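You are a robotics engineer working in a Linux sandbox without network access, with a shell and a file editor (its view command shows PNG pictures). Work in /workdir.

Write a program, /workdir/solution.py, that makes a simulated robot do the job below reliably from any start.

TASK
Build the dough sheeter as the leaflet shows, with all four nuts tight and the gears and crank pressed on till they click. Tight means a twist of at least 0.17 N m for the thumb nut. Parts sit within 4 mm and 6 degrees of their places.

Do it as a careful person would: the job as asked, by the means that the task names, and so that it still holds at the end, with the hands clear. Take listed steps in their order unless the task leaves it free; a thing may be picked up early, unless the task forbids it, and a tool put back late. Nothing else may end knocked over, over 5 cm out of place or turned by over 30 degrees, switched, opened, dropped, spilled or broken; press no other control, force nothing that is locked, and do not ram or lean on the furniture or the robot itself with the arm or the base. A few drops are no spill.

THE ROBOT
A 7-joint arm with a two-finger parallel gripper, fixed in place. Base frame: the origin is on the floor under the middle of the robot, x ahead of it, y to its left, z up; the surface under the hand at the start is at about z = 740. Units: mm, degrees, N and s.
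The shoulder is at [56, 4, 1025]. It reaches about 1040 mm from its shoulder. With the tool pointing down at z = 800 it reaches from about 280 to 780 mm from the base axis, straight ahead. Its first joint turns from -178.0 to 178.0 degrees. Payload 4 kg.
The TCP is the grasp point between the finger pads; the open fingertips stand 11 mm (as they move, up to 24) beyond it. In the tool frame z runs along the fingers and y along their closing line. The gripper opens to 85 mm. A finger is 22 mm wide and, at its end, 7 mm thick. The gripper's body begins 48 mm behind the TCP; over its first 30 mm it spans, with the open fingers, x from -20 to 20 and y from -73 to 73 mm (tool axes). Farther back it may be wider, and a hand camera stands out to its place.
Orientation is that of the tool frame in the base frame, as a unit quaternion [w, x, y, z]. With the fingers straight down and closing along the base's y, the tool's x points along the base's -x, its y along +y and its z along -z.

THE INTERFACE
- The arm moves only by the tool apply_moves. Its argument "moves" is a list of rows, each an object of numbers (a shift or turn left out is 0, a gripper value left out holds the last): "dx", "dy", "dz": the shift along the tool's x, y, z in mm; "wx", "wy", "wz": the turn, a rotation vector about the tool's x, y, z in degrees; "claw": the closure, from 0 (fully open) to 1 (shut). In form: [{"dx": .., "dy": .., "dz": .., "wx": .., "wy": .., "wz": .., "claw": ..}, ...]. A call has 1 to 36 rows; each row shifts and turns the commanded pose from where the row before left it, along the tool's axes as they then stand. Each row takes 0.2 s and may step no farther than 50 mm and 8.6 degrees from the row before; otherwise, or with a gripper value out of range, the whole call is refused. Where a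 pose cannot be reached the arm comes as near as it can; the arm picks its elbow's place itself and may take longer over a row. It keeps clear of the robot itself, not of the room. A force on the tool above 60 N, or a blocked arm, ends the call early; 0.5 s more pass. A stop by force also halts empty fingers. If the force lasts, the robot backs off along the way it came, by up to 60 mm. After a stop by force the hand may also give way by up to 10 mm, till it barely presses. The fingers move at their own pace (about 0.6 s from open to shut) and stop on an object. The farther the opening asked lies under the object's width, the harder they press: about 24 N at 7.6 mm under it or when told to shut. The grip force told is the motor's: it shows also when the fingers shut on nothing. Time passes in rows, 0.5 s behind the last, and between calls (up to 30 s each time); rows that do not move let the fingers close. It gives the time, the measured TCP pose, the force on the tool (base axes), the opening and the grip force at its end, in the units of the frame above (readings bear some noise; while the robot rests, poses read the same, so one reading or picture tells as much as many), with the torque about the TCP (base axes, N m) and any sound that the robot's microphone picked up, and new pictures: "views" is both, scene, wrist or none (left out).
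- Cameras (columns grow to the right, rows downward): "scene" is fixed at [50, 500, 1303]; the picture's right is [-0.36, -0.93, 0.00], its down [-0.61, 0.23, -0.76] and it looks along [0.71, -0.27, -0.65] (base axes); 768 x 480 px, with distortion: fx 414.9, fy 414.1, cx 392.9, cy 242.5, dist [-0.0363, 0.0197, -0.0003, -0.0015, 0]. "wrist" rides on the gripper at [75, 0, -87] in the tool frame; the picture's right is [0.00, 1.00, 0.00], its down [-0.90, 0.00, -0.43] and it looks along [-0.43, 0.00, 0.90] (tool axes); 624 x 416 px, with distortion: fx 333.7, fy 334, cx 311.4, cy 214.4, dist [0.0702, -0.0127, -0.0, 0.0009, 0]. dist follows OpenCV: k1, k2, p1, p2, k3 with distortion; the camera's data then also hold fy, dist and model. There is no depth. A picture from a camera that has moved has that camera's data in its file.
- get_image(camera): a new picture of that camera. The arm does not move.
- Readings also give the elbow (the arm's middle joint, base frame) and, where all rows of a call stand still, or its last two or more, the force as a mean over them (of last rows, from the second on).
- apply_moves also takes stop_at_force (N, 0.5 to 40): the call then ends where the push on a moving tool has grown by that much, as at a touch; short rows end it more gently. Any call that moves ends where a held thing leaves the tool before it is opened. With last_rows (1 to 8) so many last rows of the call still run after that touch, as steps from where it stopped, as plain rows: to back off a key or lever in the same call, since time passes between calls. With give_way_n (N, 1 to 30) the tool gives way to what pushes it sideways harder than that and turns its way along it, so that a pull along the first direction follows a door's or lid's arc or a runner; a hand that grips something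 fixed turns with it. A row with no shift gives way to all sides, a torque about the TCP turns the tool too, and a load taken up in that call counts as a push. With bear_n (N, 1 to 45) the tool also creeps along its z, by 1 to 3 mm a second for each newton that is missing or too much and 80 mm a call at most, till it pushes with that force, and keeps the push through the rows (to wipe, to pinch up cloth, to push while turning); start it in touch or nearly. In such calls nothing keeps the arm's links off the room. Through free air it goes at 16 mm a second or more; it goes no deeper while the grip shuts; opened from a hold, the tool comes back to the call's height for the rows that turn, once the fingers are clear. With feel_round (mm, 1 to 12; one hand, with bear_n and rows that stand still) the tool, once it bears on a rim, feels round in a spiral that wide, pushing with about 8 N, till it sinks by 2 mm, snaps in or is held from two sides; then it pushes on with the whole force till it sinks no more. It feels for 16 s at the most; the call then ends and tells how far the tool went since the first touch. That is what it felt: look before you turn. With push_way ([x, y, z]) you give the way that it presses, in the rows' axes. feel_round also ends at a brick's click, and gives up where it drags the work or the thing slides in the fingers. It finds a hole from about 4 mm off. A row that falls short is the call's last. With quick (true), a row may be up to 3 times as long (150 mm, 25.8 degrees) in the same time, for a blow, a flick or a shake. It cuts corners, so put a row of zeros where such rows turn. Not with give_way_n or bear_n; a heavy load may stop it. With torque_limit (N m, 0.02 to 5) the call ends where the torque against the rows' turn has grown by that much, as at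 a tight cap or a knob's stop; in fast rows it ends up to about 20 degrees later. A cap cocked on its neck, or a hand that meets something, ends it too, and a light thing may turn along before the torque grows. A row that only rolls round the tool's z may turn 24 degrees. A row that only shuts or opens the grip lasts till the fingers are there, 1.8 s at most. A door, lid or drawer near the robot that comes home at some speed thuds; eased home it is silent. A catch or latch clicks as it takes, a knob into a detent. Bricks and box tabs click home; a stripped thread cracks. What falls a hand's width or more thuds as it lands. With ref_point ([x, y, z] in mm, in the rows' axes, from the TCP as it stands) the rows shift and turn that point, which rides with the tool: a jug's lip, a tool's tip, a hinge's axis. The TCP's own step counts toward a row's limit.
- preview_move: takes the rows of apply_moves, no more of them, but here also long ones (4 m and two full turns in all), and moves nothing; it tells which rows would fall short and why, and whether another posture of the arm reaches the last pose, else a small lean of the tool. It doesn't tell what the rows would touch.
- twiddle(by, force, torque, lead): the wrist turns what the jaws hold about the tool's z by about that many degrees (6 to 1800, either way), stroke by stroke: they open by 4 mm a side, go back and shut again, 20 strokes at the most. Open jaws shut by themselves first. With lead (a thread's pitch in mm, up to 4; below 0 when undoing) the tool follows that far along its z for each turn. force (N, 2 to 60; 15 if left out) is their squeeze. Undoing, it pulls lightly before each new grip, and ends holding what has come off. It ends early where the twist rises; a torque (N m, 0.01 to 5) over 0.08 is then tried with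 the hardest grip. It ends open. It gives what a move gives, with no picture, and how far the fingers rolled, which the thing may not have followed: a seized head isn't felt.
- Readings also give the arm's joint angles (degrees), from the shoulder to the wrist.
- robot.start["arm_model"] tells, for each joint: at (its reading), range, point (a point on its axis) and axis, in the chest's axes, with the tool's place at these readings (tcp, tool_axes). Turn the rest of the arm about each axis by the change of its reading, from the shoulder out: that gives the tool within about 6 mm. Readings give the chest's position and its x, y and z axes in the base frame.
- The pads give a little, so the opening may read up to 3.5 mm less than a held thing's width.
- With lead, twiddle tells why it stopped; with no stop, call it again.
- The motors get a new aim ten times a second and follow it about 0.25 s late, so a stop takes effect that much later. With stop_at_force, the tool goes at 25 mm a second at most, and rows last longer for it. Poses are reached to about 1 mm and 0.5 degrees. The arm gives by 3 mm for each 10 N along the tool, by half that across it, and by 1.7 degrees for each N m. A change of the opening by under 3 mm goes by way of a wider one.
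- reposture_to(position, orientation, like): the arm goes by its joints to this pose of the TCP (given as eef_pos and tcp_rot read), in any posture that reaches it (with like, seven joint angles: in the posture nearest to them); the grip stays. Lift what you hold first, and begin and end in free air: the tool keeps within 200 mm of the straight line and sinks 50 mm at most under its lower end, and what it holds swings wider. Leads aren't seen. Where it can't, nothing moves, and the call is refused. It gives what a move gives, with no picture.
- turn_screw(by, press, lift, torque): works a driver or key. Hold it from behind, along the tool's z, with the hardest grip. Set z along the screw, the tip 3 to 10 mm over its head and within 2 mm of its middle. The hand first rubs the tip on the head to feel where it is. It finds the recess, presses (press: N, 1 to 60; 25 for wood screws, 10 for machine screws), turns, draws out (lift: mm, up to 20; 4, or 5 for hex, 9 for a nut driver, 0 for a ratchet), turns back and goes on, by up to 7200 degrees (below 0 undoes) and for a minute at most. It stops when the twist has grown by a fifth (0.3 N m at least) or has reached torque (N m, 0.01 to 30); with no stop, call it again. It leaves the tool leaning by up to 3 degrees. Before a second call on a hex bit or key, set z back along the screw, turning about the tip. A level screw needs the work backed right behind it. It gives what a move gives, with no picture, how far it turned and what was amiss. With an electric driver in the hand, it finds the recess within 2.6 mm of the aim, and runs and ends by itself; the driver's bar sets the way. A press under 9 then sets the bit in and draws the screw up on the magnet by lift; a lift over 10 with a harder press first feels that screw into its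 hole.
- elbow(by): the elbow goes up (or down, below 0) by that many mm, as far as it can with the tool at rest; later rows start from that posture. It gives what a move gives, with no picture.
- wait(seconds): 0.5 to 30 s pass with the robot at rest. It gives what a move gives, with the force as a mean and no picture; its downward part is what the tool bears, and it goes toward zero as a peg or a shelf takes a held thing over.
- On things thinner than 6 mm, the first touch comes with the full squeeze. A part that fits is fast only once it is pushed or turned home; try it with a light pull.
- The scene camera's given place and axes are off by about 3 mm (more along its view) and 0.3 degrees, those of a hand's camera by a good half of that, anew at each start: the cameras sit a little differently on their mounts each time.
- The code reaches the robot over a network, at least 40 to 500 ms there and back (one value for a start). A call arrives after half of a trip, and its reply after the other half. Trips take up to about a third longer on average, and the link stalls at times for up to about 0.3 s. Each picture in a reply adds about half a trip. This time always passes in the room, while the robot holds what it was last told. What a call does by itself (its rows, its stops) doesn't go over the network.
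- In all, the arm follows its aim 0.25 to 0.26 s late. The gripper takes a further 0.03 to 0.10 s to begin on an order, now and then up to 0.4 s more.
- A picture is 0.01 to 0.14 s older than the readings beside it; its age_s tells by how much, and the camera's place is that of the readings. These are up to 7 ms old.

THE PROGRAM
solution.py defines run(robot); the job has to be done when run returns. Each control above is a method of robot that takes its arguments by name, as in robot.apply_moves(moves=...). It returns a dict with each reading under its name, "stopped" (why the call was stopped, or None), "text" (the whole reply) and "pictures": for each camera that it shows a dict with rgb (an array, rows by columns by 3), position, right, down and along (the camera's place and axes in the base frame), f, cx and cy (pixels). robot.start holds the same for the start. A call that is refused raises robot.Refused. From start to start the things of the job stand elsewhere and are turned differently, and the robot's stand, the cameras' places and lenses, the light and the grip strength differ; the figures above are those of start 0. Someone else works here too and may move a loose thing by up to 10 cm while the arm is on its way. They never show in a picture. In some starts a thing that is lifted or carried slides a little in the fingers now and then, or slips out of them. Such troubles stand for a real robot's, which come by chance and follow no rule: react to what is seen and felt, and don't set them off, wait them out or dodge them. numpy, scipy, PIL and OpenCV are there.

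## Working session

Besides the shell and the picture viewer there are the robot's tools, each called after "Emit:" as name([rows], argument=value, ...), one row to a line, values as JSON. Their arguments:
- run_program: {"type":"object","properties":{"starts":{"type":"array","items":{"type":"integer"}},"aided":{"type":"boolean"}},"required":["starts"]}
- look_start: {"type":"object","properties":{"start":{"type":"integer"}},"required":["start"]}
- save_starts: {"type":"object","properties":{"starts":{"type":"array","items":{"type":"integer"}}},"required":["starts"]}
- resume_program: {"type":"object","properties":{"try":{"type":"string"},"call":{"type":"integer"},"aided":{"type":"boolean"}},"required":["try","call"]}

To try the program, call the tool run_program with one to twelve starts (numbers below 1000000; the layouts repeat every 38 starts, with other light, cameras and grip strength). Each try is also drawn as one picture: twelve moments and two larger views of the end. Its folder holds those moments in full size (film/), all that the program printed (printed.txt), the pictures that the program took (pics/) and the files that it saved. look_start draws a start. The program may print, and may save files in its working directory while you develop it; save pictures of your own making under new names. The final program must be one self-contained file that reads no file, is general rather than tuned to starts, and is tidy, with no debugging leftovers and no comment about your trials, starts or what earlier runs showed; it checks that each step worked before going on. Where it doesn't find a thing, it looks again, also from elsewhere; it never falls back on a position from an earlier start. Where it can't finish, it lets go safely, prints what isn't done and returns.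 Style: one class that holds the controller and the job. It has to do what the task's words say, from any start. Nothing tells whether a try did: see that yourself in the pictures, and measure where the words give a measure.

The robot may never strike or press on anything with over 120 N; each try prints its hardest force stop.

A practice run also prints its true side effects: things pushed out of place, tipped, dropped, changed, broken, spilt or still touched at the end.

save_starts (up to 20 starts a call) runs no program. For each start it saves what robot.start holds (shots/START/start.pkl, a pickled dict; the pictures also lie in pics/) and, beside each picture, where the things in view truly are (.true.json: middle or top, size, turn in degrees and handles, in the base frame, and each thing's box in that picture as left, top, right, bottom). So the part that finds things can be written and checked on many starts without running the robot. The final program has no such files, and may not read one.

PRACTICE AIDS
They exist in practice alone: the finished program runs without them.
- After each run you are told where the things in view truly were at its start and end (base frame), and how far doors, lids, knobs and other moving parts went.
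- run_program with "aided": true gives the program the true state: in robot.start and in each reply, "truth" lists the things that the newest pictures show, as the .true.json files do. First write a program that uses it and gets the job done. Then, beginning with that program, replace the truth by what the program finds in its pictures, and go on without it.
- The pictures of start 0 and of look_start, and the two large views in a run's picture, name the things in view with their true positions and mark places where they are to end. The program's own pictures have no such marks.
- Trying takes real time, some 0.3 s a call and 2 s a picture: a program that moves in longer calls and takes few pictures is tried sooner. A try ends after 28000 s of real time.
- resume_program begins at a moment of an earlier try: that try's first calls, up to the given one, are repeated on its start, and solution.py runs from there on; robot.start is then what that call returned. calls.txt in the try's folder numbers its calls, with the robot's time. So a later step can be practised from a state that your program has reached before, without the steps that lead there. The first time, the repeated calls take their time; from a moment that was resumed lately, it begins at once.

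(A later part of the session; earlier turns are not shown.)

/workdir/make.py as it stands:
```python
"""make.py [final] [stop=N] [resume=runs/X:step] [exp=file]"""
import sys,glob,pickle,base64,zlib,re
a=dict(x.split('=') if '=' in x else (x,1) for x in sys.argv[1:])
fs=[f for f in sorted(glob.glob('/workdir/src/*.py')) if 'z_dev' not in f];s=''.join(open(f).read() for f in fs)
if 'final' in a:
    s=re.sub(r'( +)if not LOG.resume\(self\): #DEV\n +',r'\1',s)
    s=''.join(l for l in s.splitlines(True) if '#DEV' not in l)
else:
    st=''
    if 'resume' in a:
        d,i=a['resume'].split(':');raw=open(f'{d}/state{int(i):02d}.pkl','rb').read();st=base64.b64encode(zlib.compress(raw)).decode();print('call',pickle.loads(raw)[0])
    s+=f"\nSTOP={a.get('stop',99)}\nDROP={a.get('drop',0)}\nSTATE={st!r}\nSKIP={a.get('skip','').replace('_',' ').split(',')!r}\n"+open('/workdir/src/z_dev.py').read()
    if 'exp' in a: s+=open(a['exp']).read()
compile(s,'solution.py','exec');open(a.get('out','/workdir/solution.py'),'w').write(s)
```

Emit:
run_program(starts=[114,116,118,122,125,126,127,131,134,143,146,148])

```text
start 114: the program ran to its end; ended at 1917 s after 700 calls; force stops 0; side effects: none; picture: runs/023_start114/film.png
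truly, at the start (base frame, mm): sheeter base middle [604.0, 107.0, 821.0], turned -94.0 degrees; slotted cheek middle [624.0, 306.0, 800.0], turned -57.0 degrees; cap bar middle [725.0, 499.0, 748.0], turned -107.0 degrees; low bronze bearing middle [407.0, 404.0, 750.0], turned 159.0 degrees; gap block middle [329.0, 82.0, 761.0], turned 30.0 degrees; top bearing middle [382.0, 476.0, 757.0], turned 146.0 degrees; slotted cheek middle [545.0, 401.0, 800.0], turned -81.0 degrees; cap bar middle [377.0, 559.0, 748.0], turned 123.0 degrees; low bronze bearing middle [393.0, 112.0, 750.0], turned 118.0 degrees; gap block middle [476.0, 185.0, 761.0], turned -36.0 degrees; top bearing middle [500.0, 585.0, 757.0], turned 158.0 degrees; white roller middle [560.0, -188.0, 766.0], turned -180.0 degrees; steel roller middle [632.0, -195.0, 766.0], turned 180.0 degrees; feed bridge middle [400.0, -209.0, 785.0], turned -144.0 degrees; thumb nut middle [674.0, 428.0, 748.0], turned 178.0 degrees; thumb nut middle [557.0, 472.0, 748.0], turned -9.0 degrees
truly, at the end (base frame, mm): sheeter base middle [603.0, 107.0, 821.0], turned -94.0 degrees; slotted cheek middle [637.0, 187.0, 817.0], turned 86.0 degrees; cap bar middle [638.0, 187.0, 885.0], turned -94.0 degrees; low bronze bearing middle [627.0, 23.0, 789.0], turned 87.0 degrees; gap block middle [627.0, 23.0, 820.0], turned 86.0 degrees; top bearing middle [637.0, 188.0, 859.0], turned 86.0 degrees; slotted cheek middle [627.0, 23.0, 817.0], turned 86.0 degrees; cap bar middle [627.0, 23.0, 885.0], turned 86.0 degrees; low bronze bearing middle [637.0, 188.0, 789.0], turned 86.0 degrees; gap block middle [637.0, 188.0, 820.0], turned -94.0 degrees; top bearing middle [627.0, 23.0, 859.0], turned 86.0 degrees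; white roller middle [631.0, 99.0, 799.0], turned 177.0 degrees; steel roller middle [632.0, 91.0, 842.0], turned 177.0 degrees; feed bridge middle [566.0, 109.0, 793.0], turned -93.0 degrees; thumb nut middle [607.0, 189.0, 901.0], turned 143.0 degrees; thumb nut middle [597.0, 25.0, 901.0], turned -102.0 degrees
step 20 real 2896 1:cheek is not in its place; 2:slid; 10:cap bar slipped out; 19:slid

start 116: the program ran to its end; ended at 1692 s after 590 calls; force stops 0; side effects: none; picture: runs/023_start116/film.png
truly, at the start (base frame, mm): sheeter base middle [481.0, -84.0, 821.0], turned 4.0 degrees; slotted cheek middle [615.0, 94.0, 800.0], turned -75.0 degrees; cap bar middle [607.0, 286.0, 748.0], turned -83.0 degrees; low bronze bearing middle [350.0, 65.0, 750.0], turned -118.0 degrees; gap block middle [725.0, 381.0, 761.0], turned -17.0 degrees; top bearing middle [674.0, -12.0, 757.0], turned -5.0 degrees; slotted cheek middle [609.0, 213.0, 800.0], turned -124.0 degrees; cap bar middle [697.0, 178.0, 748.0], turned 19.0 degrees; low bronze bearing middle [435.0, 261.0, 750.0], turned -92.0 degrees; gap block middle [511.0, 145.0, 761.0], turned 76.0 degrees; top bearing middle [460.0, 200.0, 757.0], turned 66.0 degrees; white roller middle [560.0, -388.0, 766.0], turned -180.0 degrees; steel roller middle [632.0, -395.0, 766.0], turned 180.0 degrees; feed bridge middle [395.0, -489.0, 785.0], turned -22.0 degrees; thumb nut middle [442.0, 389.0, 748.0], turned -26.0 degrees; thumb nut middle [585.0, 473.0, 748.0], turned 108.0 degrees
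truly, at the end (base frame, mm): sheeter base middle [481.0, -83.0, 821.0], turned 4.0 degrees; slotted cheek middle [397.0, -61.0, 817.0], turned 4.0 degrees; cap bar middle [560.0, -48.0, 885.0], turned -175.0 degrees; low bronze bearing middle [397.0, -61.0, 789.0], turned -176.0 degrees; gap block middle [561.0, -49.0, 820.0], turned -176.0 degrees; top bearing middle [561.0, -49.0, 859.0], turned -176.0 degrees; slotted cheek middle [561.0, -49.0, 817.0], turned -175.0 degrees; cap bar middle [397.0, -60.0, 885.0], turned 4.0 degrees; low bronze bearing middle [561.0, -49.0, 789.0], turned -176.0 degrees; gap block middle [397.0, -61.0, 820.0], turned 4.0 degrees; top bearing middle [397.0, -61.0, 859.0], turned 4.0 degrees; white roller middle [485.0, -55.0, 799.0], turned 94.0 degrees; steel roller middle [494.0, -54.0, 842.0], turned -86.0 degrees; feed bridge middle [484.0, -121.0, 793.0], turned 4.0 degrees; thumb nut middle [395.0, -31.0, 901.0], turned -106.0 degrees; thumb nut middle [558.0, -19.0, 901.0], turned 30.0 degrees
step 20 real 2781

start 118: the program ran to its end; ended at 1926 s after 653 calls; force stops 0; side effects: none; picture: runs/023_start118/film.png
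truly, at the start (base frame, mm): sheeter base middle [573.0, -5.0, 821.0], turned 90.0 degrees; slotted cheek middle [584.0, 172.0, 800.0], turned -74.0 degrees; cap bar middle [670.0, 387.0, 748.0], turned 140.0 degrees; low bronze bearing middle [409.0, 132.0, 750.0], turned 4.0 degrees; gap block middle [426.0, 278.0, 761.0], turned -51.0 degrees; top bearing middle [317.0, 228.0, 757.0], turned -31.0 degrees; slotted cheek middle [484.0, 385.0, 800.0], turned -95.0 degrees; cap bar middle [420.0, 514.0, 748.0], turned -170.0 degrees; low bronze bearing middle [336.0, 52.0, 750.0], turned 169.0 degrees; gap block middle [363.0, 506.0, 761.0], turned 109.0 degrees; top bearing middle [288.0, 448.0, 757.0], turned 168.0 degrees; white roller middle [510.0, -238.0, 766.0], turned -180.0 degrees; steel roller middle [582.0, -245.0, 766.0], turned 180.0 degrees; feed bridge middle [383.0, -265.0, 785.0], turned 49.0 degrees; thumb nut middle [310.0, 325.0, 748.0], turned 176.0 degrees; thumb nut middle [507.0, 542.0, 748.0], turned 44.0 degrees
truly, at the end (base frame, mm): sheeter base middle [572.0, -5.0, 821.0], turned 90.0 degrees; slotted cheek middle [544.0, -87.0, 817.0], turned 90.0 degrees; cap bar middle [544.0, -86.0, 885.0], turned -90.0 degrees; gap block middle [544.0, -87.0, 820.0], turned -90.0 degrees; top bearing middle [544.0, -87.0, 859.0], turned -90.0 degrees; slotted cheek middle [545.0, 77.0, 817.0], turned -90.0 degrees; cap bar middle [545.0, 77.0, 885.0], turned 90.0 degrees; low bronze bearing middle [544.0, -87.0, 789.0], turned 90.0 degrees; gap block middle [545.0, 77.0, 820.0], turned 90.0 degrees; top bearing middle [545.0, 77.0, 859.0], turned 90.0 degrees; white roller middle [545.0, 1.0, 799.0], turned -180.0 degrees; steel roller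 middle [544.0, 9.0, 842.0], turned 0.0 degrees; feed bridge middle [382.0, -266.0, 785.0], turned 50.0 degrees; thumb nut middle [514.0, -86.0, 901.0], turned 85.0 degrees; thumb nut middle [514.0, 78.0, 901.0], turned -47.0 degrees; thumb nut middle [574.0, 77.0, 901.0], turned 33.0 degrees
Stopped, as the arm does not get there. Not mounted: crank, feed bridge
step 18 real 3182 2:slid; 3:bronze bearing slipped out; 10:cap bar slipped out; 10:cap bar slipped out; 18:crank slipped out; 18:arm does not get there; 18:arm does not get there; 18:arm does not get there; 18:arm does not get there

start 122: the program ran to its end; ended at 1653 s after 578 calls; force stops 0; side effects: none; picture: runs/023_start122/film.png
truly, at the start (base frame, mm): sheeter base middle [397.0, 49.0, 821.0], turned -96.0 degrees; slotted cheek middle [567.0, 114.0, 800.0], turned -84.0 degrees; cap bar middle [701.0, 275.0, 748.0], turned 9.0 degrees; low bronze bearing middle [319.0, 432.0, 750.0], turned 126.0 degrees; gap block middle [511.0, 524.0, 761.0], turned -131.0 degrees; top bearing middle [255.0, 397.0, 757.0], turned 79.0 degrees; slotted cheek middle [529.0, 246.0, 800.0], turned -76.0 degrees; cap bar middle [503.0, 326.0, 748.0], turned -94.0 degrees; low bronze bearing middle [378.0, 247.0, 750.0], turned -175.0 degrees; gap block middle [254.0, 237.0, 761.0], turned 110.0 degrees; top bearing middle [514.0, 436.0, 757.0], turned -113.0 degrees; white roller middle [460.0, -288.0, 766.0], turned -180.0 degrees; steel roller middle [531.0, -295.0, 766.0], turned 180.0 degrees; feed bridge middle [337.0, -353.0, 785.0], turned -42.0 degrees; thumb nut middle [652.0, 382.0, 748.0], turned 105.0 degrees; thumb nut middle [359.0, 494.0, 748.0], turned 5.0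 degrees
truly, at the end (base frame, mm): sheeter base middle [397.0, 49.0, 821.0], turned -95.0 degrees; slotted cheek middle [433.0, 127.0, 817.0], turned -95.0 degrees; cap bar middle [417.0, -36.0, 885.0], turned -95.0 degrees; low bronze bearing middle [417.0, -36.0, 789.0], turned 85.0 degrees; gap block middle [417.0, -36.0, 820.0], turned -95.0 degrees; top bearing middle [418.0, -35.0, 859.0], turned 85.0 degrees; slotted cheek middle [418.0, -36.0, 817.0], turned 85.0 degrees; cap bar middle [433.0, 128.0, 885.0], turned -96.0 degrees; gap block middle [433.0, 128.0, 820.0], turned 85.0 degrees; top bearing middle [433.0, 128.0, 859.0], turned -95.0 degrees; white roller middle [424.0, 39.0, 799.0], turned -6.0 degrees; steel roller middle [424.0, 31.0, 842.0], turned 175.0 degrees; feed bridge middle [359.0, 52.0, 793.0], turned 85.0 degrees; thumb nut middle [388.0, -33.0, 901.0], turned 27.0 degrees; thumb nut middle [447.0, -38.0, 901.0], turned -111.0 degrees; thumb nut middle [463.0, 125.0, 901.0], turned -33.0 degrees
step 20 real 2627 19:slid

start 125: the program ran to its end; ended at 1814 s after 667 calls; force stops 0; side effects: none; picture: runs/023_start125/film.png
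truly, at the start (base frame, mm): sheeter base middle [491.0, 85.0, 821.0], turned 177.0 degrees; slotted cheek middle [552.0, 269.0, 800.0], turned -103.0 degrees; cap bar middle [326.0, 499.0, 748.0], turned 151.0 degrees; low bronze bearing middle [546.0, 554.0, 750.0], turned 162.0 degrees; gap block middle [680.0, 482.0, 761.0], turned 167.0 degrees; top bearing middle [426.0, 300.0, 757.0], turned 34.0 degrees; slotted cheek middle [463.0, 436.0, 800.0], turned -98.0 degrees; cap bar middle [309.0, 284.0, 748.0], turned -38.0 degrees; low bronze bearing middle [308.0, 47.0, 750.0], turned 66.0 degrees; gap block middle [304.0, 145.0, 761.0], turned -172.0 degrees; top bearing middle [635.0, 264.0, 757.0], turned -45.0 degrees; white roller middle [510.0, -188.0, 766.0], turned -180.0 degrees; steel roller middle [582.0, -195.0, 766.0], turned 180.0 degrees; feed bridge middle [403.0, -270.0, 785.0], turned 97.0 degrees; thumb nut middle [417.0, 240.0, 748.0], turned 74.0 degrees; thumb nut middle [327.0, 621.0, 748.0], turned 73.0 degrees
truly, at the end (base frame, mm): sheeter base middle [531.0, 81.0, 821.0], turned 179.0 degrees; slotted cheek middle [614.0, 51.0, 817.0], turned 179.0 degrees; cap bar middle [450.0, 54.0, 885.0], turned 179.0 degrees; low bronze bearing middle [450.0, 54.0, 789.0], turned 179.0 degrees; gap block middle [449.0, 54.0, 820.0], turned 179.0 degrees; top bearing middle [449.0, 54.0, 859.0], turned -1.0 degrees; slotted cheek middle [450.0, 54.0, 817.0], turned 179.0 degrees; cap bar middle [612.0, 51.0, 885.0], turned -1.0 degrees; low bronze bearing middle [614.0, 51.0, 789.0], turned -1.0 degrees; gap block middle [614.0, 51.0, 820.0], turned 179.0 degrees; top bearing middle [614.0, 51.0, 859.0], turned -1.0 degrees; white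 roller middle [526.0, 53.0, 799.0], turned -91.0 degrees; steel roller middle [517.0, 52.0, 842.0], turned 89.0 degrees; feed bridge middle [532.0, 119.0, 793.0], turned 179.0 degrees; thumb nut middle [613.0, 82.0, 901.0], turned 6.0 degrees; thumb nut middle [449.0, 84.0, 901.0], turned 6.0 degrees
step 20 real 2733 10:slid; 16:base is not where it was

start 126: the program ran to its end; ended at 1773 s after 619 calls; force stops 0; side effects: none; picture: runs/023_start126/film.png
truly, at the start (base frame, mm): sheeter base middle [347.0, 21.0, 821.0], turned -68.0 degrees; slotted cheek middle [575.0, 196.0, 800.0], turned -81.0 degrees; cap bar middle [396.0, 561.0, 748.0], turned -39.0 degrees; low bronze bearing middle [530.0, 46.0, 750.0], turned -83.0 degrees; gap block middle [288.0, 200.0, 761.0], turned 41.0 degrees; top bearing middle [604.0, 79.0, 757.0], turned -88.0 degrees; slotted cheek middle [423.0, 204.0, 800.0], turned -61.0 degrees; cap bar middle [471.0, 303.0, 748.0], turned -161.0 degrees; low bronze bearing middle [288.0, 429.0, 750.0], turned 2.0 degrees; gap block middle [271.0, 275.0, 761.0], turned -131.0 degrees; top bearing middle [531.0, 370.0, 757.0], turned -16.0 degrees; white roller middle [460.0, -288.0, 766.0], turned -180.0 degrees; steel roller middle [532.0, -295.0, 766.0], turned 180.0 degrees; feed bridge middle [365.0, -429.0, 785.0], turned -71.0 degrees; thumb nut middle [443.0, 391.0, 748.0], turned -148.0 degrees; thumb nut middle [684.0, 426.0, 748.0], turned -108.0 degrees
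truly, at the end (base frame, mm): sheeter base middle [347.0, 22.0, 821.0], turned -68.0 degrees; slotted cheek middle [405.0, -43.0, 817.0], turned 112.0 degrees; cap bar middle [405.0, -43.0, 885.0], turned -68.0 degrees; low bronze bearing middle [344.0, 109.0, 789.0], turned -68.0 degrees; gap block middle [343.0, 109.0, 820.0], turned -68.0 degrees; top bearing middle [343.0, 109.0, 859.0], turned -68.0 degrees; slotted cheek middle [343.0, 109.0, 817.0], turned 112.0 degrees; cap bar middle [344.0, 108.0, 885.0], turned 112.0 degrees; low bronze bearing middle [405.0, -43.0, 789.0], turned -68.0 degrees; gap block middle [405.0, -43.0, 820.0], turned 112.0 degrees; top bearing middle [405.0, -42.0, 859.0], turned -68.0 degrees; white roller middle [376.0, 27.0, 799.0], turned 22.0 degrees; steel roller middle [380.0, 20.0, 842.0], turned -158.0 degrees; feed bridge middle [313.0, 8.0, 793.0], turned -68.0 degrees; thumb nut middle [371.0, 120.0, 901.0], turned 136.0 degrees; thumb nut middle [377.0, -55.0, 901.0], turned 153.0 degrees
step 20 real 2628 3:fingers missed bronze bearing; 3:bronze bearing is not where it was

start 127: the program ran to its end; ended at 1746 s after 604 calls; force stops 0; side effects: none; picture: runs/023_start127/film.png
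truly, at the start (base frame, mm): sheeter base middle [429.0, 216.0, 821.0], turned 39.0 degrees; slotted cheek middle [409.0, 389.0, 800.0], turned -27.0 degrees; cap bar middle [312.0, 376.0, 748.0], turned -56.0 degrees; low bronze bearing middle [598.0, 349.0, 750.0], turned 17.0 degrees; gap block middle [442.0, 674.0, 761.0], turned -21.0 degrees; top bearing middle [122.0, 431.0, 757.0], turned -77.0 degrees; slotted cheek middle [310.0, 459.0, 800.0], turned -41.0 degrees; cap bar middle [151.0, 623.0, 748.0], turned 47.0 degrees; low bronze bearing middle [526.0, 394.0, 750.0], turned 177.0 degrees; gap block middle [119.0, 575.0, 761.0], turned 164.0 degrees; top bearing middle [258.0, 274.0, 757.0], turned 27.0 degrees; white roller middle [741.0, 51.0, 766.0], turned -135.0 degrees; steel roller middle [796.0, 97.0, 766.0], turned -135.0 degrees; feed bridge middle [676.0, -93.0, 785.0], turned -33.0 degrees; thumb nut middle [367.0, 571.0, 748.0], turned 30.0 degrees; thumb nut middle [191.0, 327.0, 748.0], turned -180.0 degrees
truly, at the end (base frame, mm): sheeter base middle [429.0, 216.0, 821.0], turned 39.0 degrees; slotted cheek middle [348.0, 186.0, 817.0], turned 40.0 degrees; cap bar middle [348.0, 186.0, 885.0], turned -141.0 degrees; low bronze bearing middle [347.0, 186.0, 789.0], turned -140.0 degrees; gap block middle [475.0, 290.0, 820.0], turned -141.0 degrees; top bearing middle [474.0, 290.0, 859.0], turned -140.0 degrees; slotted cheek middle [475.0, 289.0, 817.0], turned -140.0 degrees; cap bar middle [474.0, 289.0, 885.0], turned -141.0 degrees; low bronze bearing middle [475.0, 290.0, 789.0], turned 40.0 degrees; gap block middle [347.0, 185.0, 820.0], turned 40.0 degrees; top bearing middle [347.0, 185.0, 859.0], turned -140.0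 degrees; white roller middle [416.0, 241.0, 799.0], turned 129.0 degrees; steel roller middle [422.0, 247.0, 842.0], turned -51.0 degrees; feed bridge middle [453.0, 187.0, 793.0], turned -141.0 degrees; thumb nut middle [455.0, 313.0, 901.0], turned -19.0 degrees; thumb nut middle [367.0, 163.0, 901.0], turned 121.0 degrees
step 20 real 2769 2:fingers missed bronze bearing; 2:bronze bearing is not where it was

start 131: the program ran to its end; ended at 2091 s after 695 calls; force stops 0; side effects: none; picture: runs/023_start131/film.png
truly, at the start (base frame, mm): sheeter base middle [468.0, 174.0, 821.0], turned 63.0 degrees; slotted cheek middle [532.0, 370.0, 800.0], turned -88.0 degrees; cap bar middle [606.0, 699.0, 748.0], turned -155.0 degrees; low bronze bearing middle [536.0, 483.0, 750.0], turned -83.0 degrees; gap block middle [302.0, 278.0, 761.0], turned -127.0 degrees; top bearing middle [370.0, 641.0, 757.0], turned 125.0 degrees; slotted cheek middle [572.0, 416.0, 800.0], turned -84.0 degrees; cap bar middle [744.0, 429.0, 748.0], turned 20.0 degrees; low bronze bearing middle [405.0, 543.0, 750.0], turned -7.0 degrees; gap block middle [366.0, 452.0, 761.0], turned -9.0 degrees; top bearing middle [494.0, 712.0, 757.0], turned 57.0 degrees; white roller middle [510.0, -138.0, 766.0], turned -180.0 degrees; steel roller middle [582.0, -145.0, 766.0], turned 180.0 degrees; feed bridge middle [368.0, -155.0, 785.0], turned 170.0 degrees; thumb nut middle [582.0, 591.0, 748.0], turned 24.0 degrees; thumb nut middle [375.0, 388.0, 748.0], turned -84.0 degrees
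truly, at the end (base frame, mm): sheeter base middle [468.0, 174.0, 821.0], turned 63.0 degrees; slotted cheek middle [405.0, 113.0, 817.0], turned -117.0 degrees; cap bar middle [480.0, 260.0, 885.0], turned -117.0 degrees; low bronze bearing middle [404.0, 113.0, 789.0], turned -117.0 degrees; gap block middle [405.0, 113.0, 820.0], turned -117.0 degrees; top bearing middle [405.0, 113.0, 859.0], turned 63.0 degrees; slotted cheek middle [480.0, 260.0, 817.0], turned -116.0 degrees; cap bar middle [405.0, 113.0, 885.0], turned -117.0 degrees; gap block middle [479.0, 260.0, 820.0], turned -117.0 degrees; top bearing middle [480.0, 260.0, 859.0], turned -117.0 degrees; white roller middle [445.0, 192.0, 799.0], turned 153.0 degrees; steel roller middle [448.0, 199.0, 842.0], turned -27.0 degrees; feed bridge middle [501.0, 157.0, 793.0], turned -116.0 degrees; thumb nut middle [453.0, 273.0, 901.0], turned 13.0 degrees; thumb nut middle [379.0, 127.0, 901.0], turned -136.0 degrees; thumb nut middle [432.0, 100.0, 901.0], turned 104.0 degrees
step 20 real 2966 9:top bearing slipped out; 9:top bearing slipped out

start 134: the program ran to its end; ended at 1912 s after 646 calls; force stops 0; side effects: none; picture: runs/023_start134/film.png
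truly, at the start (base frame, mm): sheeter base middle [378.0, 40.0, 821.0], turned 174.0 degrees; slotted cheek middle [589.0, 179.0, 800.0], turned -92.0 degrees; cap bar middle [460.0, 397.0, 748.0], turned -7.0 degrees; low bronze bearing middle [380.0, 430.0, 750.0], turned 38.0 degrees; gap block middle [402.0, 352.0, 761.0], turned 40.0 degrees; top bearing middle [389.0, 218.0, 757.0], turned 100.0 degrees; slotted cheek middle [586.0, 269.0, 800.0], turned -125.0 degrees; cap bar middle [561.0, 553.0, 748.0], turned 58.0 degrees; low bronze bearing middle [252.0, 376.0, 750.0], turned -16.0 degrees; gap block middle [262.0, 252.0, 761.0], turned 88.0 degrees; top bearing middle [307.0, 393.0, 757.0], turned -164.0 degrees; white roller middle [460.0, -288.0, 766.0], turned -180.0 degrees; steel roller middle [532.0, -295.0, 766.0], turned 180.0 degrees; feed bridge middle [339.0, -386.0, 785.0], turned 133.0 degrees; thumb nut middle [305.0, 189.0, 748.0], turned -48.0 degrees; thumb nut middle [445.0, 496.0, 748.0], turned -103.0 degrees
truly, at the end (base frame, mm): sheeter base middle [541.0, 22.0, 821.0], turned 175.0 degrees; slotted cheek middle [621.0, -13.0, 817.0], turned 175.0 degrees; cap bar middle [620.0, -14.0, 885.0], turned -4.0 degrees; gap block middle [457.0, 0.0, 820.0], turned -4.0 degrees; top bearing middle [621.0, -13.0, 859.0], turned 175.0 degrees; slotted cheek middle [456.0, 0.0, 817.0], turned 175.0 degrees; cap bar middle [457.0, 0.0, 885.0], turned 176.0 degrees; low bronze bearing middle [621.0, -13.0, 789.0], turned -5.0 degrees; gap block middle [621.0, -13.0, 820.0], turned 175.0 degrees; top bearing middle [457.0, 0.0, 859.0], turned 176.0 degrees; white roller middle [533.0, -5.0, 799.0], turned -94.0 degrees; steel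 roller middle [525.0, -6.0, 842.0], turned 86.0 degrees; feed bridge middle [544.0, 60.0, 793.0], turned -5.0 degrees; thumb nut middle [622.0, 17.0, 901.0], turned -119.0 degrees; thumb nut middle [618.0, -43.0, 901.0], turned 165.0 degrees; thumb nut middle [459.0, 30.0, 901.0], turned -90.0 degrees
step 20 real 2819 18:base is not where it was

start 143: the program ran to its end; ended at 2117 s after 676 calls; force stops 0; side effects: none; picture: runs/023_start143/film.png
truly, at the start (base frame, mm): sheeter base middle [613.0, 14.0, 821.0], turned 0.0 degrees; slotted cheek middle [595.0, 228.0, 800.0], turned -110.0 degrees; cap bar middle [601.0, 396.0, 748.0], turned 69.0 degrees; low bronze bearing middle [699.0, 165.0, 750.0], turned -14.0 degrees; gap block middle [457.0, 300.0, 761.0], turned 53.0 degrees; top bearing middle [386.0, 330.0, 757.0], turned -17.0 degrees; slotted cheek middle [577.0, 305.0, 800.0], turned -108.0 degrees; cap bar middle [452.0, 473.0, 748.0], turned -103.0 degrees; low bronze bearing middle [423.0, -1.0, 750.0], turned 89.0 degrees; gap block middle [493.0, 580.0, 761.0], turned -22.0 degrees; top bearing middle [446.0, 397.0, 757.0], turned -179.0 degrees; white roller middle [560.0, -238.0, 766.0], turned -180.0 degrees; steel roller middle [631.0, -245.0, 766.0], turned 180.0 degrees; feed bridge middle [395.0, -250.0, 785.0], turned 32.0 degrees; thumb nut middle [549.0, 542.0, 748.0], turned -30.0 degrees; thumb nut middle [613.0, 480.0, 748.0], turned -105.0 degrees
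truly, at the end (base frame, mm): sheeter base middle [515.0, 18.0, 821.0], turned 3.0 degrees; slotted cheek middle [431.0, 43.0, 817.0], turned -177.0 degrees; cap bar middle [432.0, 43.0, 885.0], turned -177.0 degrees; low bronze bearing middle [595.0, 50.0, 789.0], turned 3.0 degrees; gap block middle [430.0, 42.0, 820.0], turned -177.0 degrees; top bearing middle [430.0, 42.0, 859.0], turned 3.0 degrees; slotted cheek middle [595.0, 50.0, 817.0], turned -177.0 degrees; cap bar middle [595.0, 51.0, 885.0], turned 3.0 degrees; low bronze bearing middle [430.0, 43.0, 789.0], turned 3.0 degrees; gap block middle [595.0, 50.0, 820.0], turned 3.0 degrees; top bearing middle [595.0, 50.0, 859.0], turned -177.0 degrees; white roller middle [519.0, 46.0, 799.0], turned 93.0 degrees; steel roller middle [528.0, 48.0, 842.0], turned -87.0 degrees; feed bridge middle [517.0, -20.0, 793.0], turned 3.0 degrees; thumb nut middle [594.0, 80.0, 901.0], turned -104.0 degrees; thumb nut middle [597.0, 20.0, 901.0], turned 168.0 degrees
step 20 real 3001 5:slid; 8:top bearing slipped out

start 146: the program ran to its end; ended at 1778 s after 660 calls; force stops 0; side effects: none; picture: runs/023_start146/film.png
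truly, at the start (base frame, mm): sheeter base middle [458.0, 55.0, 821.0], turned 92.0 degrees; slotted cheek middle [604.0, 259.0, 800.0], turned -80.0 degrees; cap bar middle [458.0, 240.0, 748.0], turned -34.0 degrees; low bronze bearing middle [299.0, -4.0, 750.0], turned 34.0 degrees; gap block middle [283.0, 124.0, 761.0], turned 78.0 degrees; top bearing middle [566.0, 334.0, 757.0], turned 10.0 degrees; slotted cheek middle [549.0, 210.0, 800.0], turned -96.0 degrees; cap bar middle [603.0, 464.0, 748.0], turned 124.0 degrees; low bronze bearing middle [630.0, 194.0, 750.0], turned 24.0 degrees; gap block middle [347.0, 319.0, 761.0], turned -169.0 degrees; top bearing middle [297.0, 187.0, 757.0], turned -88.0 degrees; white roller middle [510.0, -238.0, 766.0], turned -180.0 degrees; steel roller middle [582.0, -245.0, 766.0], turned 180.0 degrees; feed bridge middle [392.0, -344.0, 785.0], turned 131.0 degrees; thumb nut middle [509.0, 554.0, 748.0], turned 37.0 degrees; thumb nut middle [447.0, 580.0, 748.0], turned 42.0 degrees
truly, at the end (base frame, mm): sheeter base middle [457.0, 54.0, 821.0], turned 92.0 degrees; slotted cheek middle [426.0, 136.0, 817.0], turned -89.0 degrees; cap bar middle [431.0, -28.0, 885.0], turned -89.0 degrees; gap block middle [431.0, -28.0, 820.0], turned 92.0 degrees; top bearing middle [426.0, 135.0, 859.0], turned -88.0 degrees; slotted cheek middle [431.0, -28.0, 817.0], turned 92.0 degrees; cap bar middle [426.0, 135.0, 885.0], turned 91.0 degrees; low bronze bearing middle [431.0, -28.0, 789.0], turned 92.0 degrees; gap block middle [426.0, 135.0, 820.0], turned 92.0 degrees; top bearing middle [431.0, -28.0, 859.0], turned -88.0 degrees; white roller middle [429.0, 60.0, 799.0], turned -178.0 degrees; steel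 roller middle [428.0, 68.0, 842.0], turned 2.0 degrees; feed bridge middle [494.0, 55.0, 793.0], turned 92.0 degrees; thumb nut middle [456.0, 136.0, 901.0], turned -19.0 degrees; thumb nut middle [396.0, 134.0, 901.0], turned -30.0 degrees; thumb nut middle [401.0, -30.0, 901.0], turned 99.0 degrees
step 20 real 2858 3:slid; 4:slid; 8:slid; 10:cap bar slipped out; 10:fingers missed cap bar; 10:fingers missed cap bar; 10:fingers missed cap bar; 10:cap bar is not where it was

start 148: the program ran to its end; ended at 2018 s after 692 calls; force stops 0; side effects: none; picture: runs/023_start148/film.png
truly, at the start (base frame, mm): sheeter base middle [416.0, 117.0, 821.0], turned -100.0 degrees; slotted cheek middle [521.0, 301.0, 800.0], turned -93.0 degrees; cap bar middle [471.0, 671.0, 748.0], turned -126.0 degrees; low bronze bearing middle [283.0, 472.0, 750.0], turned 33.0 degrees; gap block middle [637.0, 276.0, 761.0], turned 85.0 degrees; top bearing middle [766.0, 337.0, 757.0], turned -164.0 degrees; slotted cheek middle [525.0, 385.0, 800.0], turned -109.0 degrees; cap bar middle [508.0, 512.0, 748.0], turned -93.0 degrees; low bronze bearing middle [323.0, 404.0, 750.0], turned -61.0 degrees; gap block middle [270.0, 233.0, 761.0], turned -98.0 degrees; top bearing middle [290.0, 310.0, 757.0], turned -152.0 degrees; white roller middle [510.0, -188.0, 766.0], turned -180.0 degrees; steel roller middle [582.0, -195.0, 766.0], turned 180.0 degrees; feed bridge middle [359.0, -205.0, 785.0], turned 151.0 degrees; thumb nut middle [379.0, 312.0, 748.0], turned 6.0 degrees; thumb nut middle [517.0, 601.0, 748.0], turned -168.0 degrees
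truly, at the end (base frame, mm): sheeter base middle [416.0, 117.0, 821.0], turned -100.0 degrees; slotted cheek middle [458.0, 193.0, 817.0], turned -100.0 degrees; cap bar middle [430.0, 32.0, 885.0], turned 80.0 degrees; low bronze bearing middle [429.0, 31.0, 789.0], turned -100.0 degrees; gap block middle [429.0, 31.0, 820.0], turned 80.0 degrees; top bearing middle [429.0, 31.0, 859.0], turned -100.0 degrees; slotted cheek middle [429.0, 31.0, 817.0], turned -101.0 degrees; cap bar middle [458.0, 193.0, 885.0], turned -100.0 degrees; low bronze bearing middle [458.0, 193.0, 789.0], turned -100.0 degrees; gap block middle [458.0, 193.0, 820.0], turned -100.0 degrees; top bearing middle [458.0, 193.0, 859.0], turned 80.0 degrees; white roller middle [442.0, 106.0, 799.0], turned -10.0 degrees; steel roller middle [441.0, 98.0, 842.0], turned 170.0 degrees; feed bridge middle [378.0, 124.0, 793.0], turned 80.0 degrees; thumb nut middle [488.0, 187.0, 901.0], turned -61.0 degrees; thumb nut middle [458.0, 26.0, 901.0], turned 78.0 degrees
step 20 real 2762 3:slid; 9:top bearing is not where it was; 19:fingers missed feed bridge; 19:feed bridge is not where it was
```

```bash
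cd /workdir; cp -r src src_v5; grep -n "STEP 18" runs/023_start118/log.txt; awk '/STEP 18/{f=1} f' runs/023_start118/log.txt | cut -c1-330 | head -90
```

```text
762:[599 1783s 3061r] STEP 18 crank
[599 1783s 3061r] STEP 18 crank
[600 1793s 3068r]    mv 34 w85  [ 443.5 -118.8  866.1] e [0.3 0.4 3.3] 0.6 F [0.2, -0.6, 0.6] M [0.02, -0.01, -0.01] w 85.3 q [10, 111, -5, 44, -81] 
[601 1793s 3069r] again crank [0.1  0.52] -0.46 merit [0.69 0.69]
[601 1793s 3069r] grasp crank [-17.28 401.2   52.4   -0.    -0.   -86.69] opening 38 [29.  58.  17.5]
[602 1794s 3070r]    mv 1 w38  [ 443.7 -118.9  866.4] e [ 0.2 -0.1  0.3] 0.0 F [-0.4, -0.8, -0.5] M [0.02, 0.0, 0.02] w 38.4 q [10, 111, -5, 44, -81] 
[603 1796s 3072r]    mv 6   [ 445.1 -119.5  792.8] e [ 2.1 -0.4 -1. ] 0.3 F [0.8, -0.3, 0.1] M [0.01, -0.02, 0.01] w 38.4 q [8, 114, -9, 32, -78] 
[604 1797s 3072r]    mv 1   [ 442.4 -120.1  793.6] e [-0.6 -1.  -0.2] 0.4 F [0.1, -0.3, -0.9] M [0.01, -0.01, 0.0] w 38.4 q [8, 115, -8, 31, -78] 
[605 1799s 3074r]    mv 6  stop=10 [ 443.1 -119.3  767.6] e [ 0.1 -0.2 -0.2] 0.4 F [-0.3, -1.4, -0.6] M [0.0, 0.0, 0.02] w 38.4 q [7, 115, -9, 27, -78] 
[606 1800s 3075r]    mv 1 w0  [ 443.1 -119.3  767.5] e [ 0.1 -0.2 -0.3] 0.4 F [-1.6, 0.5, -0.5] M [-0.01, -0.03, 0.03] w 22.2 q [7, 115, -9, 27, -78] 
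[607 1802s 3076r]    mv 4   [ 441.6 -119.4  791.3] e [-1.4 -0.3 -0.5] 0.4 F [0.2, 0.1, -0.6] M [0.01, -0.03, 0.03] w 22.2 q [8, 115, -9, 31, -78] 
[608 1810s 3088r]    mv 42   [ 440.9 -103.4  900.2] e [ -45.6 -276.1   41. ] 177.0 F [-0.4, -0.1, 0.6] M [0.05, 0.01, 0.02] w 0.2 q [9, 109, -4, 49, -73] stopped in row 11: the held thing left the tool; the commanded pose is now the measured one
[608 1810s 3088r] TROUBLE the crank slipped out
[609 1813s 3090r]    mv 12 w85  [ 395.7 -151.2  976.6] e [ 0.8 -0.9 -0.6] 0.5 F [-0.5, -0.3, -0.2] M [0.02, 0.01, -0.02] w 85.2 q [10, 106, -3, 62, -55] 
[611 1818s 3093r]    mv 22 w85  [426.7  -3.5 978.7] e [-0.6  0.1  1.5] 0.2 F [-0.2, -0.1, -0.1] M [-0.01, 0.02, -0.03] w 85.2 q [-17, 105, 4, 62, 53] 
[612 1818s 3096r] found crank:[ 434. -114.  750.]:[ 0.  0. -1.]:0.75
[613 1823s 3099r]    mv 8 w85  [488.8 -62.3 979.7] e [-0.9  0.5  1.2] 0.3 F [-0.3, -0.2, -0.7] M [0.02, 0.0, 0.03] w 85.2 q [-12, 94, 5, 66, 47] 
[615 1829s 3102r]    mv 25 w85  [ 444.5 -163.1  925.3] e [-0.9 -0.2  1. ] 0.2 F [-0.1, -0.1, 0.6] M [0.0, 0.02, 0.01] w 85.2 q [13, 103, -6, 56, -48] 
[616 1829s 3105r] found crank:[ 434. -114.  750.]:[ 0.  0. -1.]:0.71
[616 1829s 3112r] nudge crank [-23.79 664.42  -8.28  13.34  34.37 -59.87] [-73.   0.   0.]
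[617 1842s 3117r]    mv 16 w85  [ 579.7 -180.1  847.3] e [ 3.8 -3.7  2.3] 2.7 F [0.3, -0.1, 0.6] M [-0.02, 0.0, 0.03] w 85.2 q [-3, 28, -10, 112, -60] 
[618 1844s 3119r]    mv 10   [ 552.5 -170.3  964.6] e [  26.9  -16.3 -115.4] 1.2 F [-0.4, -0.1, 0.3] M [-0.04, 0.01, 0.02] w 85.2 q [-12, 34, -5, 117, -65] out of reach, approached as far as the arm can: row 6 (row 6: joint 6 at its end (1 is at the shoulder); short by 35.0 mm and 1.0 degrees)
[619 1846s 3120r] reposture [-25.6, 18.8, 0.7, 74.4, 0.0, 86.8, -58.0]
[620 1848s 3121r]    mv 20 w85  [ 520.1 -183.1 1097.3] e [-55.8  -6.7 252.3] 17.2 F [-0.7, -0.6, -0.6] M [-0.01, 0.04, -0.01] w 85.2 q [-5, 39, -4, 118, -62] out of reach, approached as far as the arm can: row 5 (row 5: joint 6 at its end (1 is at the shoulder); short by 6.0 mm and 2.0 degrees)
[621 1849s 3122r]    mv 1   [ 520.  -183.1 1097.1] e [-0.1 -0.  -0.2] 0.1 F [0.6, -0.1, -0.4] M [0.01, 0.0, 0.0] w 85.2 q [-5, 39, -4, 118, -62] 
[622 1852s 3124r] reposture [-26.8, 18.7, -1.1, 74.5, 0.2, 86.6, -58.2]
[623 1853s 3125r]    mv 20 w85  [ 523.4 -182.9 1094. ] e [-52.5  -6.5 249. ] 17.4 F [-0.2, -1.0, 0.3] M [0.01, -0.01, 0.0] w 85.2 q [-11, 38, -1, 117, -64] out of reach, approached as far as the arm can: row 5 (row 5: joint 6 at its end (1 is at the shoulder); short by 7.0 mm and 2.0 degrees)
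[624 1854s 3126r]    mv 1   [ 523.4 -182.5 1094.3] e [-0.   0.4  0.3] 0.2 F [0.1, 0.2, -0.3] M [0.01, 0.0, 0.03] w 85.2 q [-11, 38, -1, 117, -64] 
[625 1857s 3127r] reposture [-24.8, 19.0, 1.0, 74.1, -0.3, 87.0, -57.6]
[625 1857s 3127r] TROUBLE the arm does not get there
[625 1857s 3133r] nudge crank [-23.79 664.42  -8.28  13.34  34.37 -59.87] [-73.   0.   0.]
[626 1865s 3137r]    mv 20 w85  [ 522.  -180.8 1095.1] e [-53.9  -4.4 250.1] 17.1 F [-0.7, -1.0, 0.4] M [0.03, -0.02, -0.02] w 85.2 q [-13, 38, 0, 117, -65] out of reach, approached as far as the arm can: row 5 (row 5: joint 6 at its end (1 is at the shoulder); short by 5.0 mm and 2.0 degrees)
[627 1866s 3137r]    mv 1   [ 521.9 -180.8 1094.8] e [-0.1  0.  -0.3] 0.2 F [0.8, -0.4, -0.5] M [-0.02, 0.03, -0.04] w 85.2 q [-13, 38, 0, 117, -65] 
[628 1868s 3138r] reposture [-24.9, 18.8, 1.0, 74.4, -0.3, 86.7, -57.9]
[629 1870s 3140r]    mv 20 w85  [ 523.7 -179.7 1093.5] e [-52.2  -3.3 248.5] 17.0 F [0.8, 0.3, 0.1] M [0.0, 0.02, 0.03] w 85.2 q [-15, 38, 2, 118, -66] out of reach, approached as far as the arm can: row 5 (row 5: joint 6 at its end (1 is at the shoulder); short by 5.0 mm and 2.0 degrees)
[630 1871s 3140r]    mv 1   [ 523.6 -179.8 1093.3] e [-0.1 -0.1 -0.2] 0.0 F [0.0, -0.2, 0.2] M [0.02, -0.01, 0.01] w 85.2 q [-15, 38, 1, 117, -66] 
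[631 1874s 3141r] reposture [-25.9, 19.1, -0.7, 74.1, 0.2, 87.2, -58.3]
[632 1876s 3143r]    mv 19 w85  [ 522.8 -177.  1096.5] e [-53.1  -0.6 251.5] 16.8 F [-0.2, 0.0, 0.7] M [-0.02, 0.0, -0.03] w 85.2 q [-33, 38, 11, 118, -72] out of reach, approached as far as the arm can: row 5 (row 5: joint 6 at its end (1 is at the shoulder); short by 10.0 mm and 6.0 degrees)
[633 1877s 3144r]    mv 1   [ 522.8 -176.9 1096.6] e [-0.   0.1  0.1] 0.0 F [-0.7, -0.1, -0.7] M [0.01, 0.02, 0.0] w 85.2 q [-33, 38, 11, 118, -72] 
[634 1880s 3145r] reposture [-25.2, 18.8, 1.3, 74.5, -0.6, 86.8, -57.4]
[634 1880s 3145r] TROUBLE the arm does not get there
[634 1880s 3151r] nudge crank [-23.79 664.42  -8.28  13.34  34.37 -59.87] [-73.   0.   0.]
[635 1888s 3155r]    mv 20 w85  [ 521.4 -182.2 1094.5] e [-54.5  -5.8 249.5] 17.0 F [0.1, -0.5, -0.3] M [-0.02, 0.02, -0.01] w 85.2 q [-14, 38, 1, 117, -65] out of reach, approached as far as the arm can: row 5 (row 5: joint 6 at its end (1 is at the shoulder); short by 5.0 mm and 2.0 degrees)
[636 1889s 3156r]    mv 1   [ 521.2 -182.3 1094.4] e [-0.2 -0.1 -0.1] 0.1 F [0.6, -0.6, -0.3] M [-0.02, 0.0, -0.02] w 85.2 q [-14, 38, 0, 117, -65] 
[637 1892s 3157r] reposture [-25.4, 18.9, 0.6, 74.2, -0.2, 87.0, -57.7]
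[638 1894s 3158r]    mv 20 w85  [ 521.7 -182.6 1095.5] e [-54.2  -6.2 250.5] 17.3 F [0.7, -0.2, 0.0] M [0.05, 0.01, -0.03] w 85.2 q [0, 38, -7, 118, -60] out of reach, approached as far as the arm can: row 5 (row 5: joint 6 at its end (1 is at the shoulder); short by 7.0 mm and 2.0 degrees)
[639 1894s 3159r]    mv 1   [ 521.6 -182.7 1095.1] e [-0.1 -0.1 -0.4] 0.1 F [-0.5, -0.1, 0.4] M [0.0, 0.01, 0.0] w 85.2 q [0, 38, -7, 118, -60] 
[640 1897s 3160r] reposture [-24.9, 18.7, 1.5, 74.6, -0.7, 86.6, -57.5]
[641 1899s 3161r]    mv 20 w85  [ 520.1 -180.7 1096.1] e [-55.8  -4.3 251.1] 17.3 F [-0.2, 0.9, 1.0] M [-0.05, -0.04, 0.0] w 85.2 q [1, 39, -8, 118, -60] out of reach, approached as far as the arm can: row 5 (row 5: joint 6 at its end (1 is at the shoulder); short by 6.0 mm and 2.0 degrees)
[642 1900s 3162r]    mv 1   [ 520.2 -180.8 1096.2] e [ 0.1 -0.1  0.1] 0.0 F [0.1, 0.1, -0.8] M [0.01, -0.02, 0.03] w 85.2 q [1, 39, -8, 118, -60] 
[643 1902s 3163r] reposture [-24.1, 19.0, 2.3, 74.3, -0.8, 87.0, -57.2]
[643 1902s 3163r] TROUBLE the arm does not get there
[643 1902s 3169r] nudge crank [-23.79 664.42  -8.28  13.34  34.37 -59.87] [-73.   0.   0.]
[644 1910s 3173r]    mv 20 w85  [ 521.9 -181.6 1094.6] e [-54.   -5.2 249.6] 17.0 F [0.0, -0.3, 0.9] M [0.03, -0.02, -0.03] w 85.2 q [-10, 38, -2, 118, -64] out of reach, approached as far as the arm can: row 5 (row 5: joint 6 at its end (1 is at the shoulder); short by 5.0 mm and 2.0 degrees)
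[645 1911s 3173r]    mv 1   [ 522.3 -181.7 1094.5] e [ 0.4 -0.1 -0.1] 0.0 F [-0.2, -0.6, 1.0] M [0.02, 0.01, 0.0] w 85.2 q [-10, 38, -2, 118, -64] 
[646 1914s 3175r] reposture [-26.2, 18.7, -0.6, 74.6, 0.0, 86.5, -57.7]
[647 1916s 3176r]    mv 20 w85  [ 521.4 -182.4 1095.2] e [-54.5  -6.  250.2] 17.4 F [0.5, -0.3, 0.2] M [0.0, 0.01, 0.02] w 85.2 q [-7, 39, -3, 117, -62] out of reach, approached as far as the arm can: row 5 (row 5: joint 6 at its end (1 is at the shoulder); short by 6.0 mm and 2.0 degrees)
[648 1917s 3177r]    mv 1   [ 521.4 -182.3 1095.1] e [ 0.   0.1 -0.1] 0.1 F [0.2, 0.8, 0.1] M [-0.01, 0.0, -0.03] w 85.2 q [-7, 39, -3, 117, -62] 
[649 1919s 3179r] reposture [-24.8, 18.9, 1.4, 74.3, -0.6, 86.9, -57.4]
[650 1921s 3180r]    mv 20 w85  [ 520.8 -180.3 1096.6] e [-55.1  -3.9 251.6] 17.6 F [0.7, 0.6, 0.2] M [-0.01, -0.01, -0.03] w 85.2 q [-7, 39, -3, 117, -63] out of reach, approached as far as the arm can: row 5 (row 5: joint 6 at its end (1 is at the shoulder); short by 7.0 mm and 2.0 degrees)
[651 1922s 3180r]    mv 1   [ 520.7 -180.1 1096.6] e [-0.1  0.2  0. ] 0.2 F [-0.1, 0.4, 0.0] M [-0.03, 0.03, 0.02] w 85.2 q [-7, 39, -3, 117, -63] 
[652 1924s 3182r] reposture [-24.9, 18.9, 0.9, 74.2, -0.3, 87.0, -58.0]
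[652 1924s 3182r] TROUBLE the arm does not get there
[653 1926s 3182r]    mv 3   [ 466.6 -191.  1116.1] e [-0.4  0.9  0.4] 0.2 F [0.1, 0.1, -1.3] M [0.05, -0.03, -0.02] w 85.2 q [1, 71, 0, 90, -58] 
```

```bash
cd /workdir; for d in runs/023*; do echo -n "$d snaps: "; awk '/STEP 16/{s=16} /STEP 17/{s=17} /STEP 18/{s=18} /STEP 19/{s=19} /snap|click/{printf "%s ", s} /crack/{printf "CRACK "} /thud/{printf "thud "}' $d/log.txt; echo -n " | torque stops: "; grep -c "torque asked" $d/log.txt; done
```

```text
runs/023_start114 snaps: thud 16 17 18  | torque stops: 7
runs/023_start116 snaps: 16 17 18  | torque stops: 4
runs/023_start118 snaps: thud 16 17  | torque stops: 6
runs/023_start122 snaps: 16 17 18  | torque stops: 4
runs/023_start125 snaps: 16 17 18  | torque stops: 4
runs/023_start126 snaps: 16 17 18  | torque stops: 8
runs/023_start127 snaps: 16 17 18  | torque stops: 4
runs/023_start131 snaps: 16 17 18  | torque stops: 4
runs/023_start134 snaps: 16 17 18  | torque stops: 8
runs/023_start143 snaps: 16 17 18  | torque stops: 4
runs/023_start146 snaps: 16 17 18  | torque stops: 4
runs/023_start148 snaps: 16 17 18  | torque stops: 6
```

```bash
cd /workdir; export OMP_NUM_THREADS=1; cat tmp/cv.py; cat tmp/st.py; ls runs/023_start118/pics | tail -8; ls runs/023_start118/*search*; python3 tmp/cv.py 023 118 601 612 614 616
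```

```text
# cv.py run start step call... : sheet of wrist pictures
exec(open('/workdir/dev.py').read())
d=f'runs/{sys.argv[1]}_start{sys.argv[2]}';st=state(d,0)
ims=[cv2.putText(np.uint8(callview(d,int(c),st).rgb).copy(),c,(5,18),0,.6,(255,255,0),2) for c in sys.argv[3:]]
sheet(ims,2 if len(ims)<=4 else 3)
import subprocess;subprocess.run('python3 make.py out=tmp/sol.py',shell=True)
exec(open('/workdir/dev.py').read());exec(compile(open('tmp/sol.py').read(),'tmp/sol.py','exec'))
def load(d,i):
    s=int(d.split('start')[-1])%38;st=pickle.load(open(f'shots/{s}/start.pkl','rb'));me=Sheeter(Item(start=st))
    c,v,parts=pickle.load(open(f'{d}/state{i:02d}.pkl','rb'));vars(me).update(v)
    for t,p in zip(me.steps,parts): t.part=p
    return me
674_wrist.json
674_wrist.png
676_wrist.json
676_wrist.png
678_wrist.json
678_wrist.png
680_wrist.json
680_wrist.png
runs/023_start118/d105_03_search.pkl
runs/023_start118/d280_10_search.pkl
runs/023_start118/d295_10_search.pkl
runs/023_start118/d608_18_search.pkl
```

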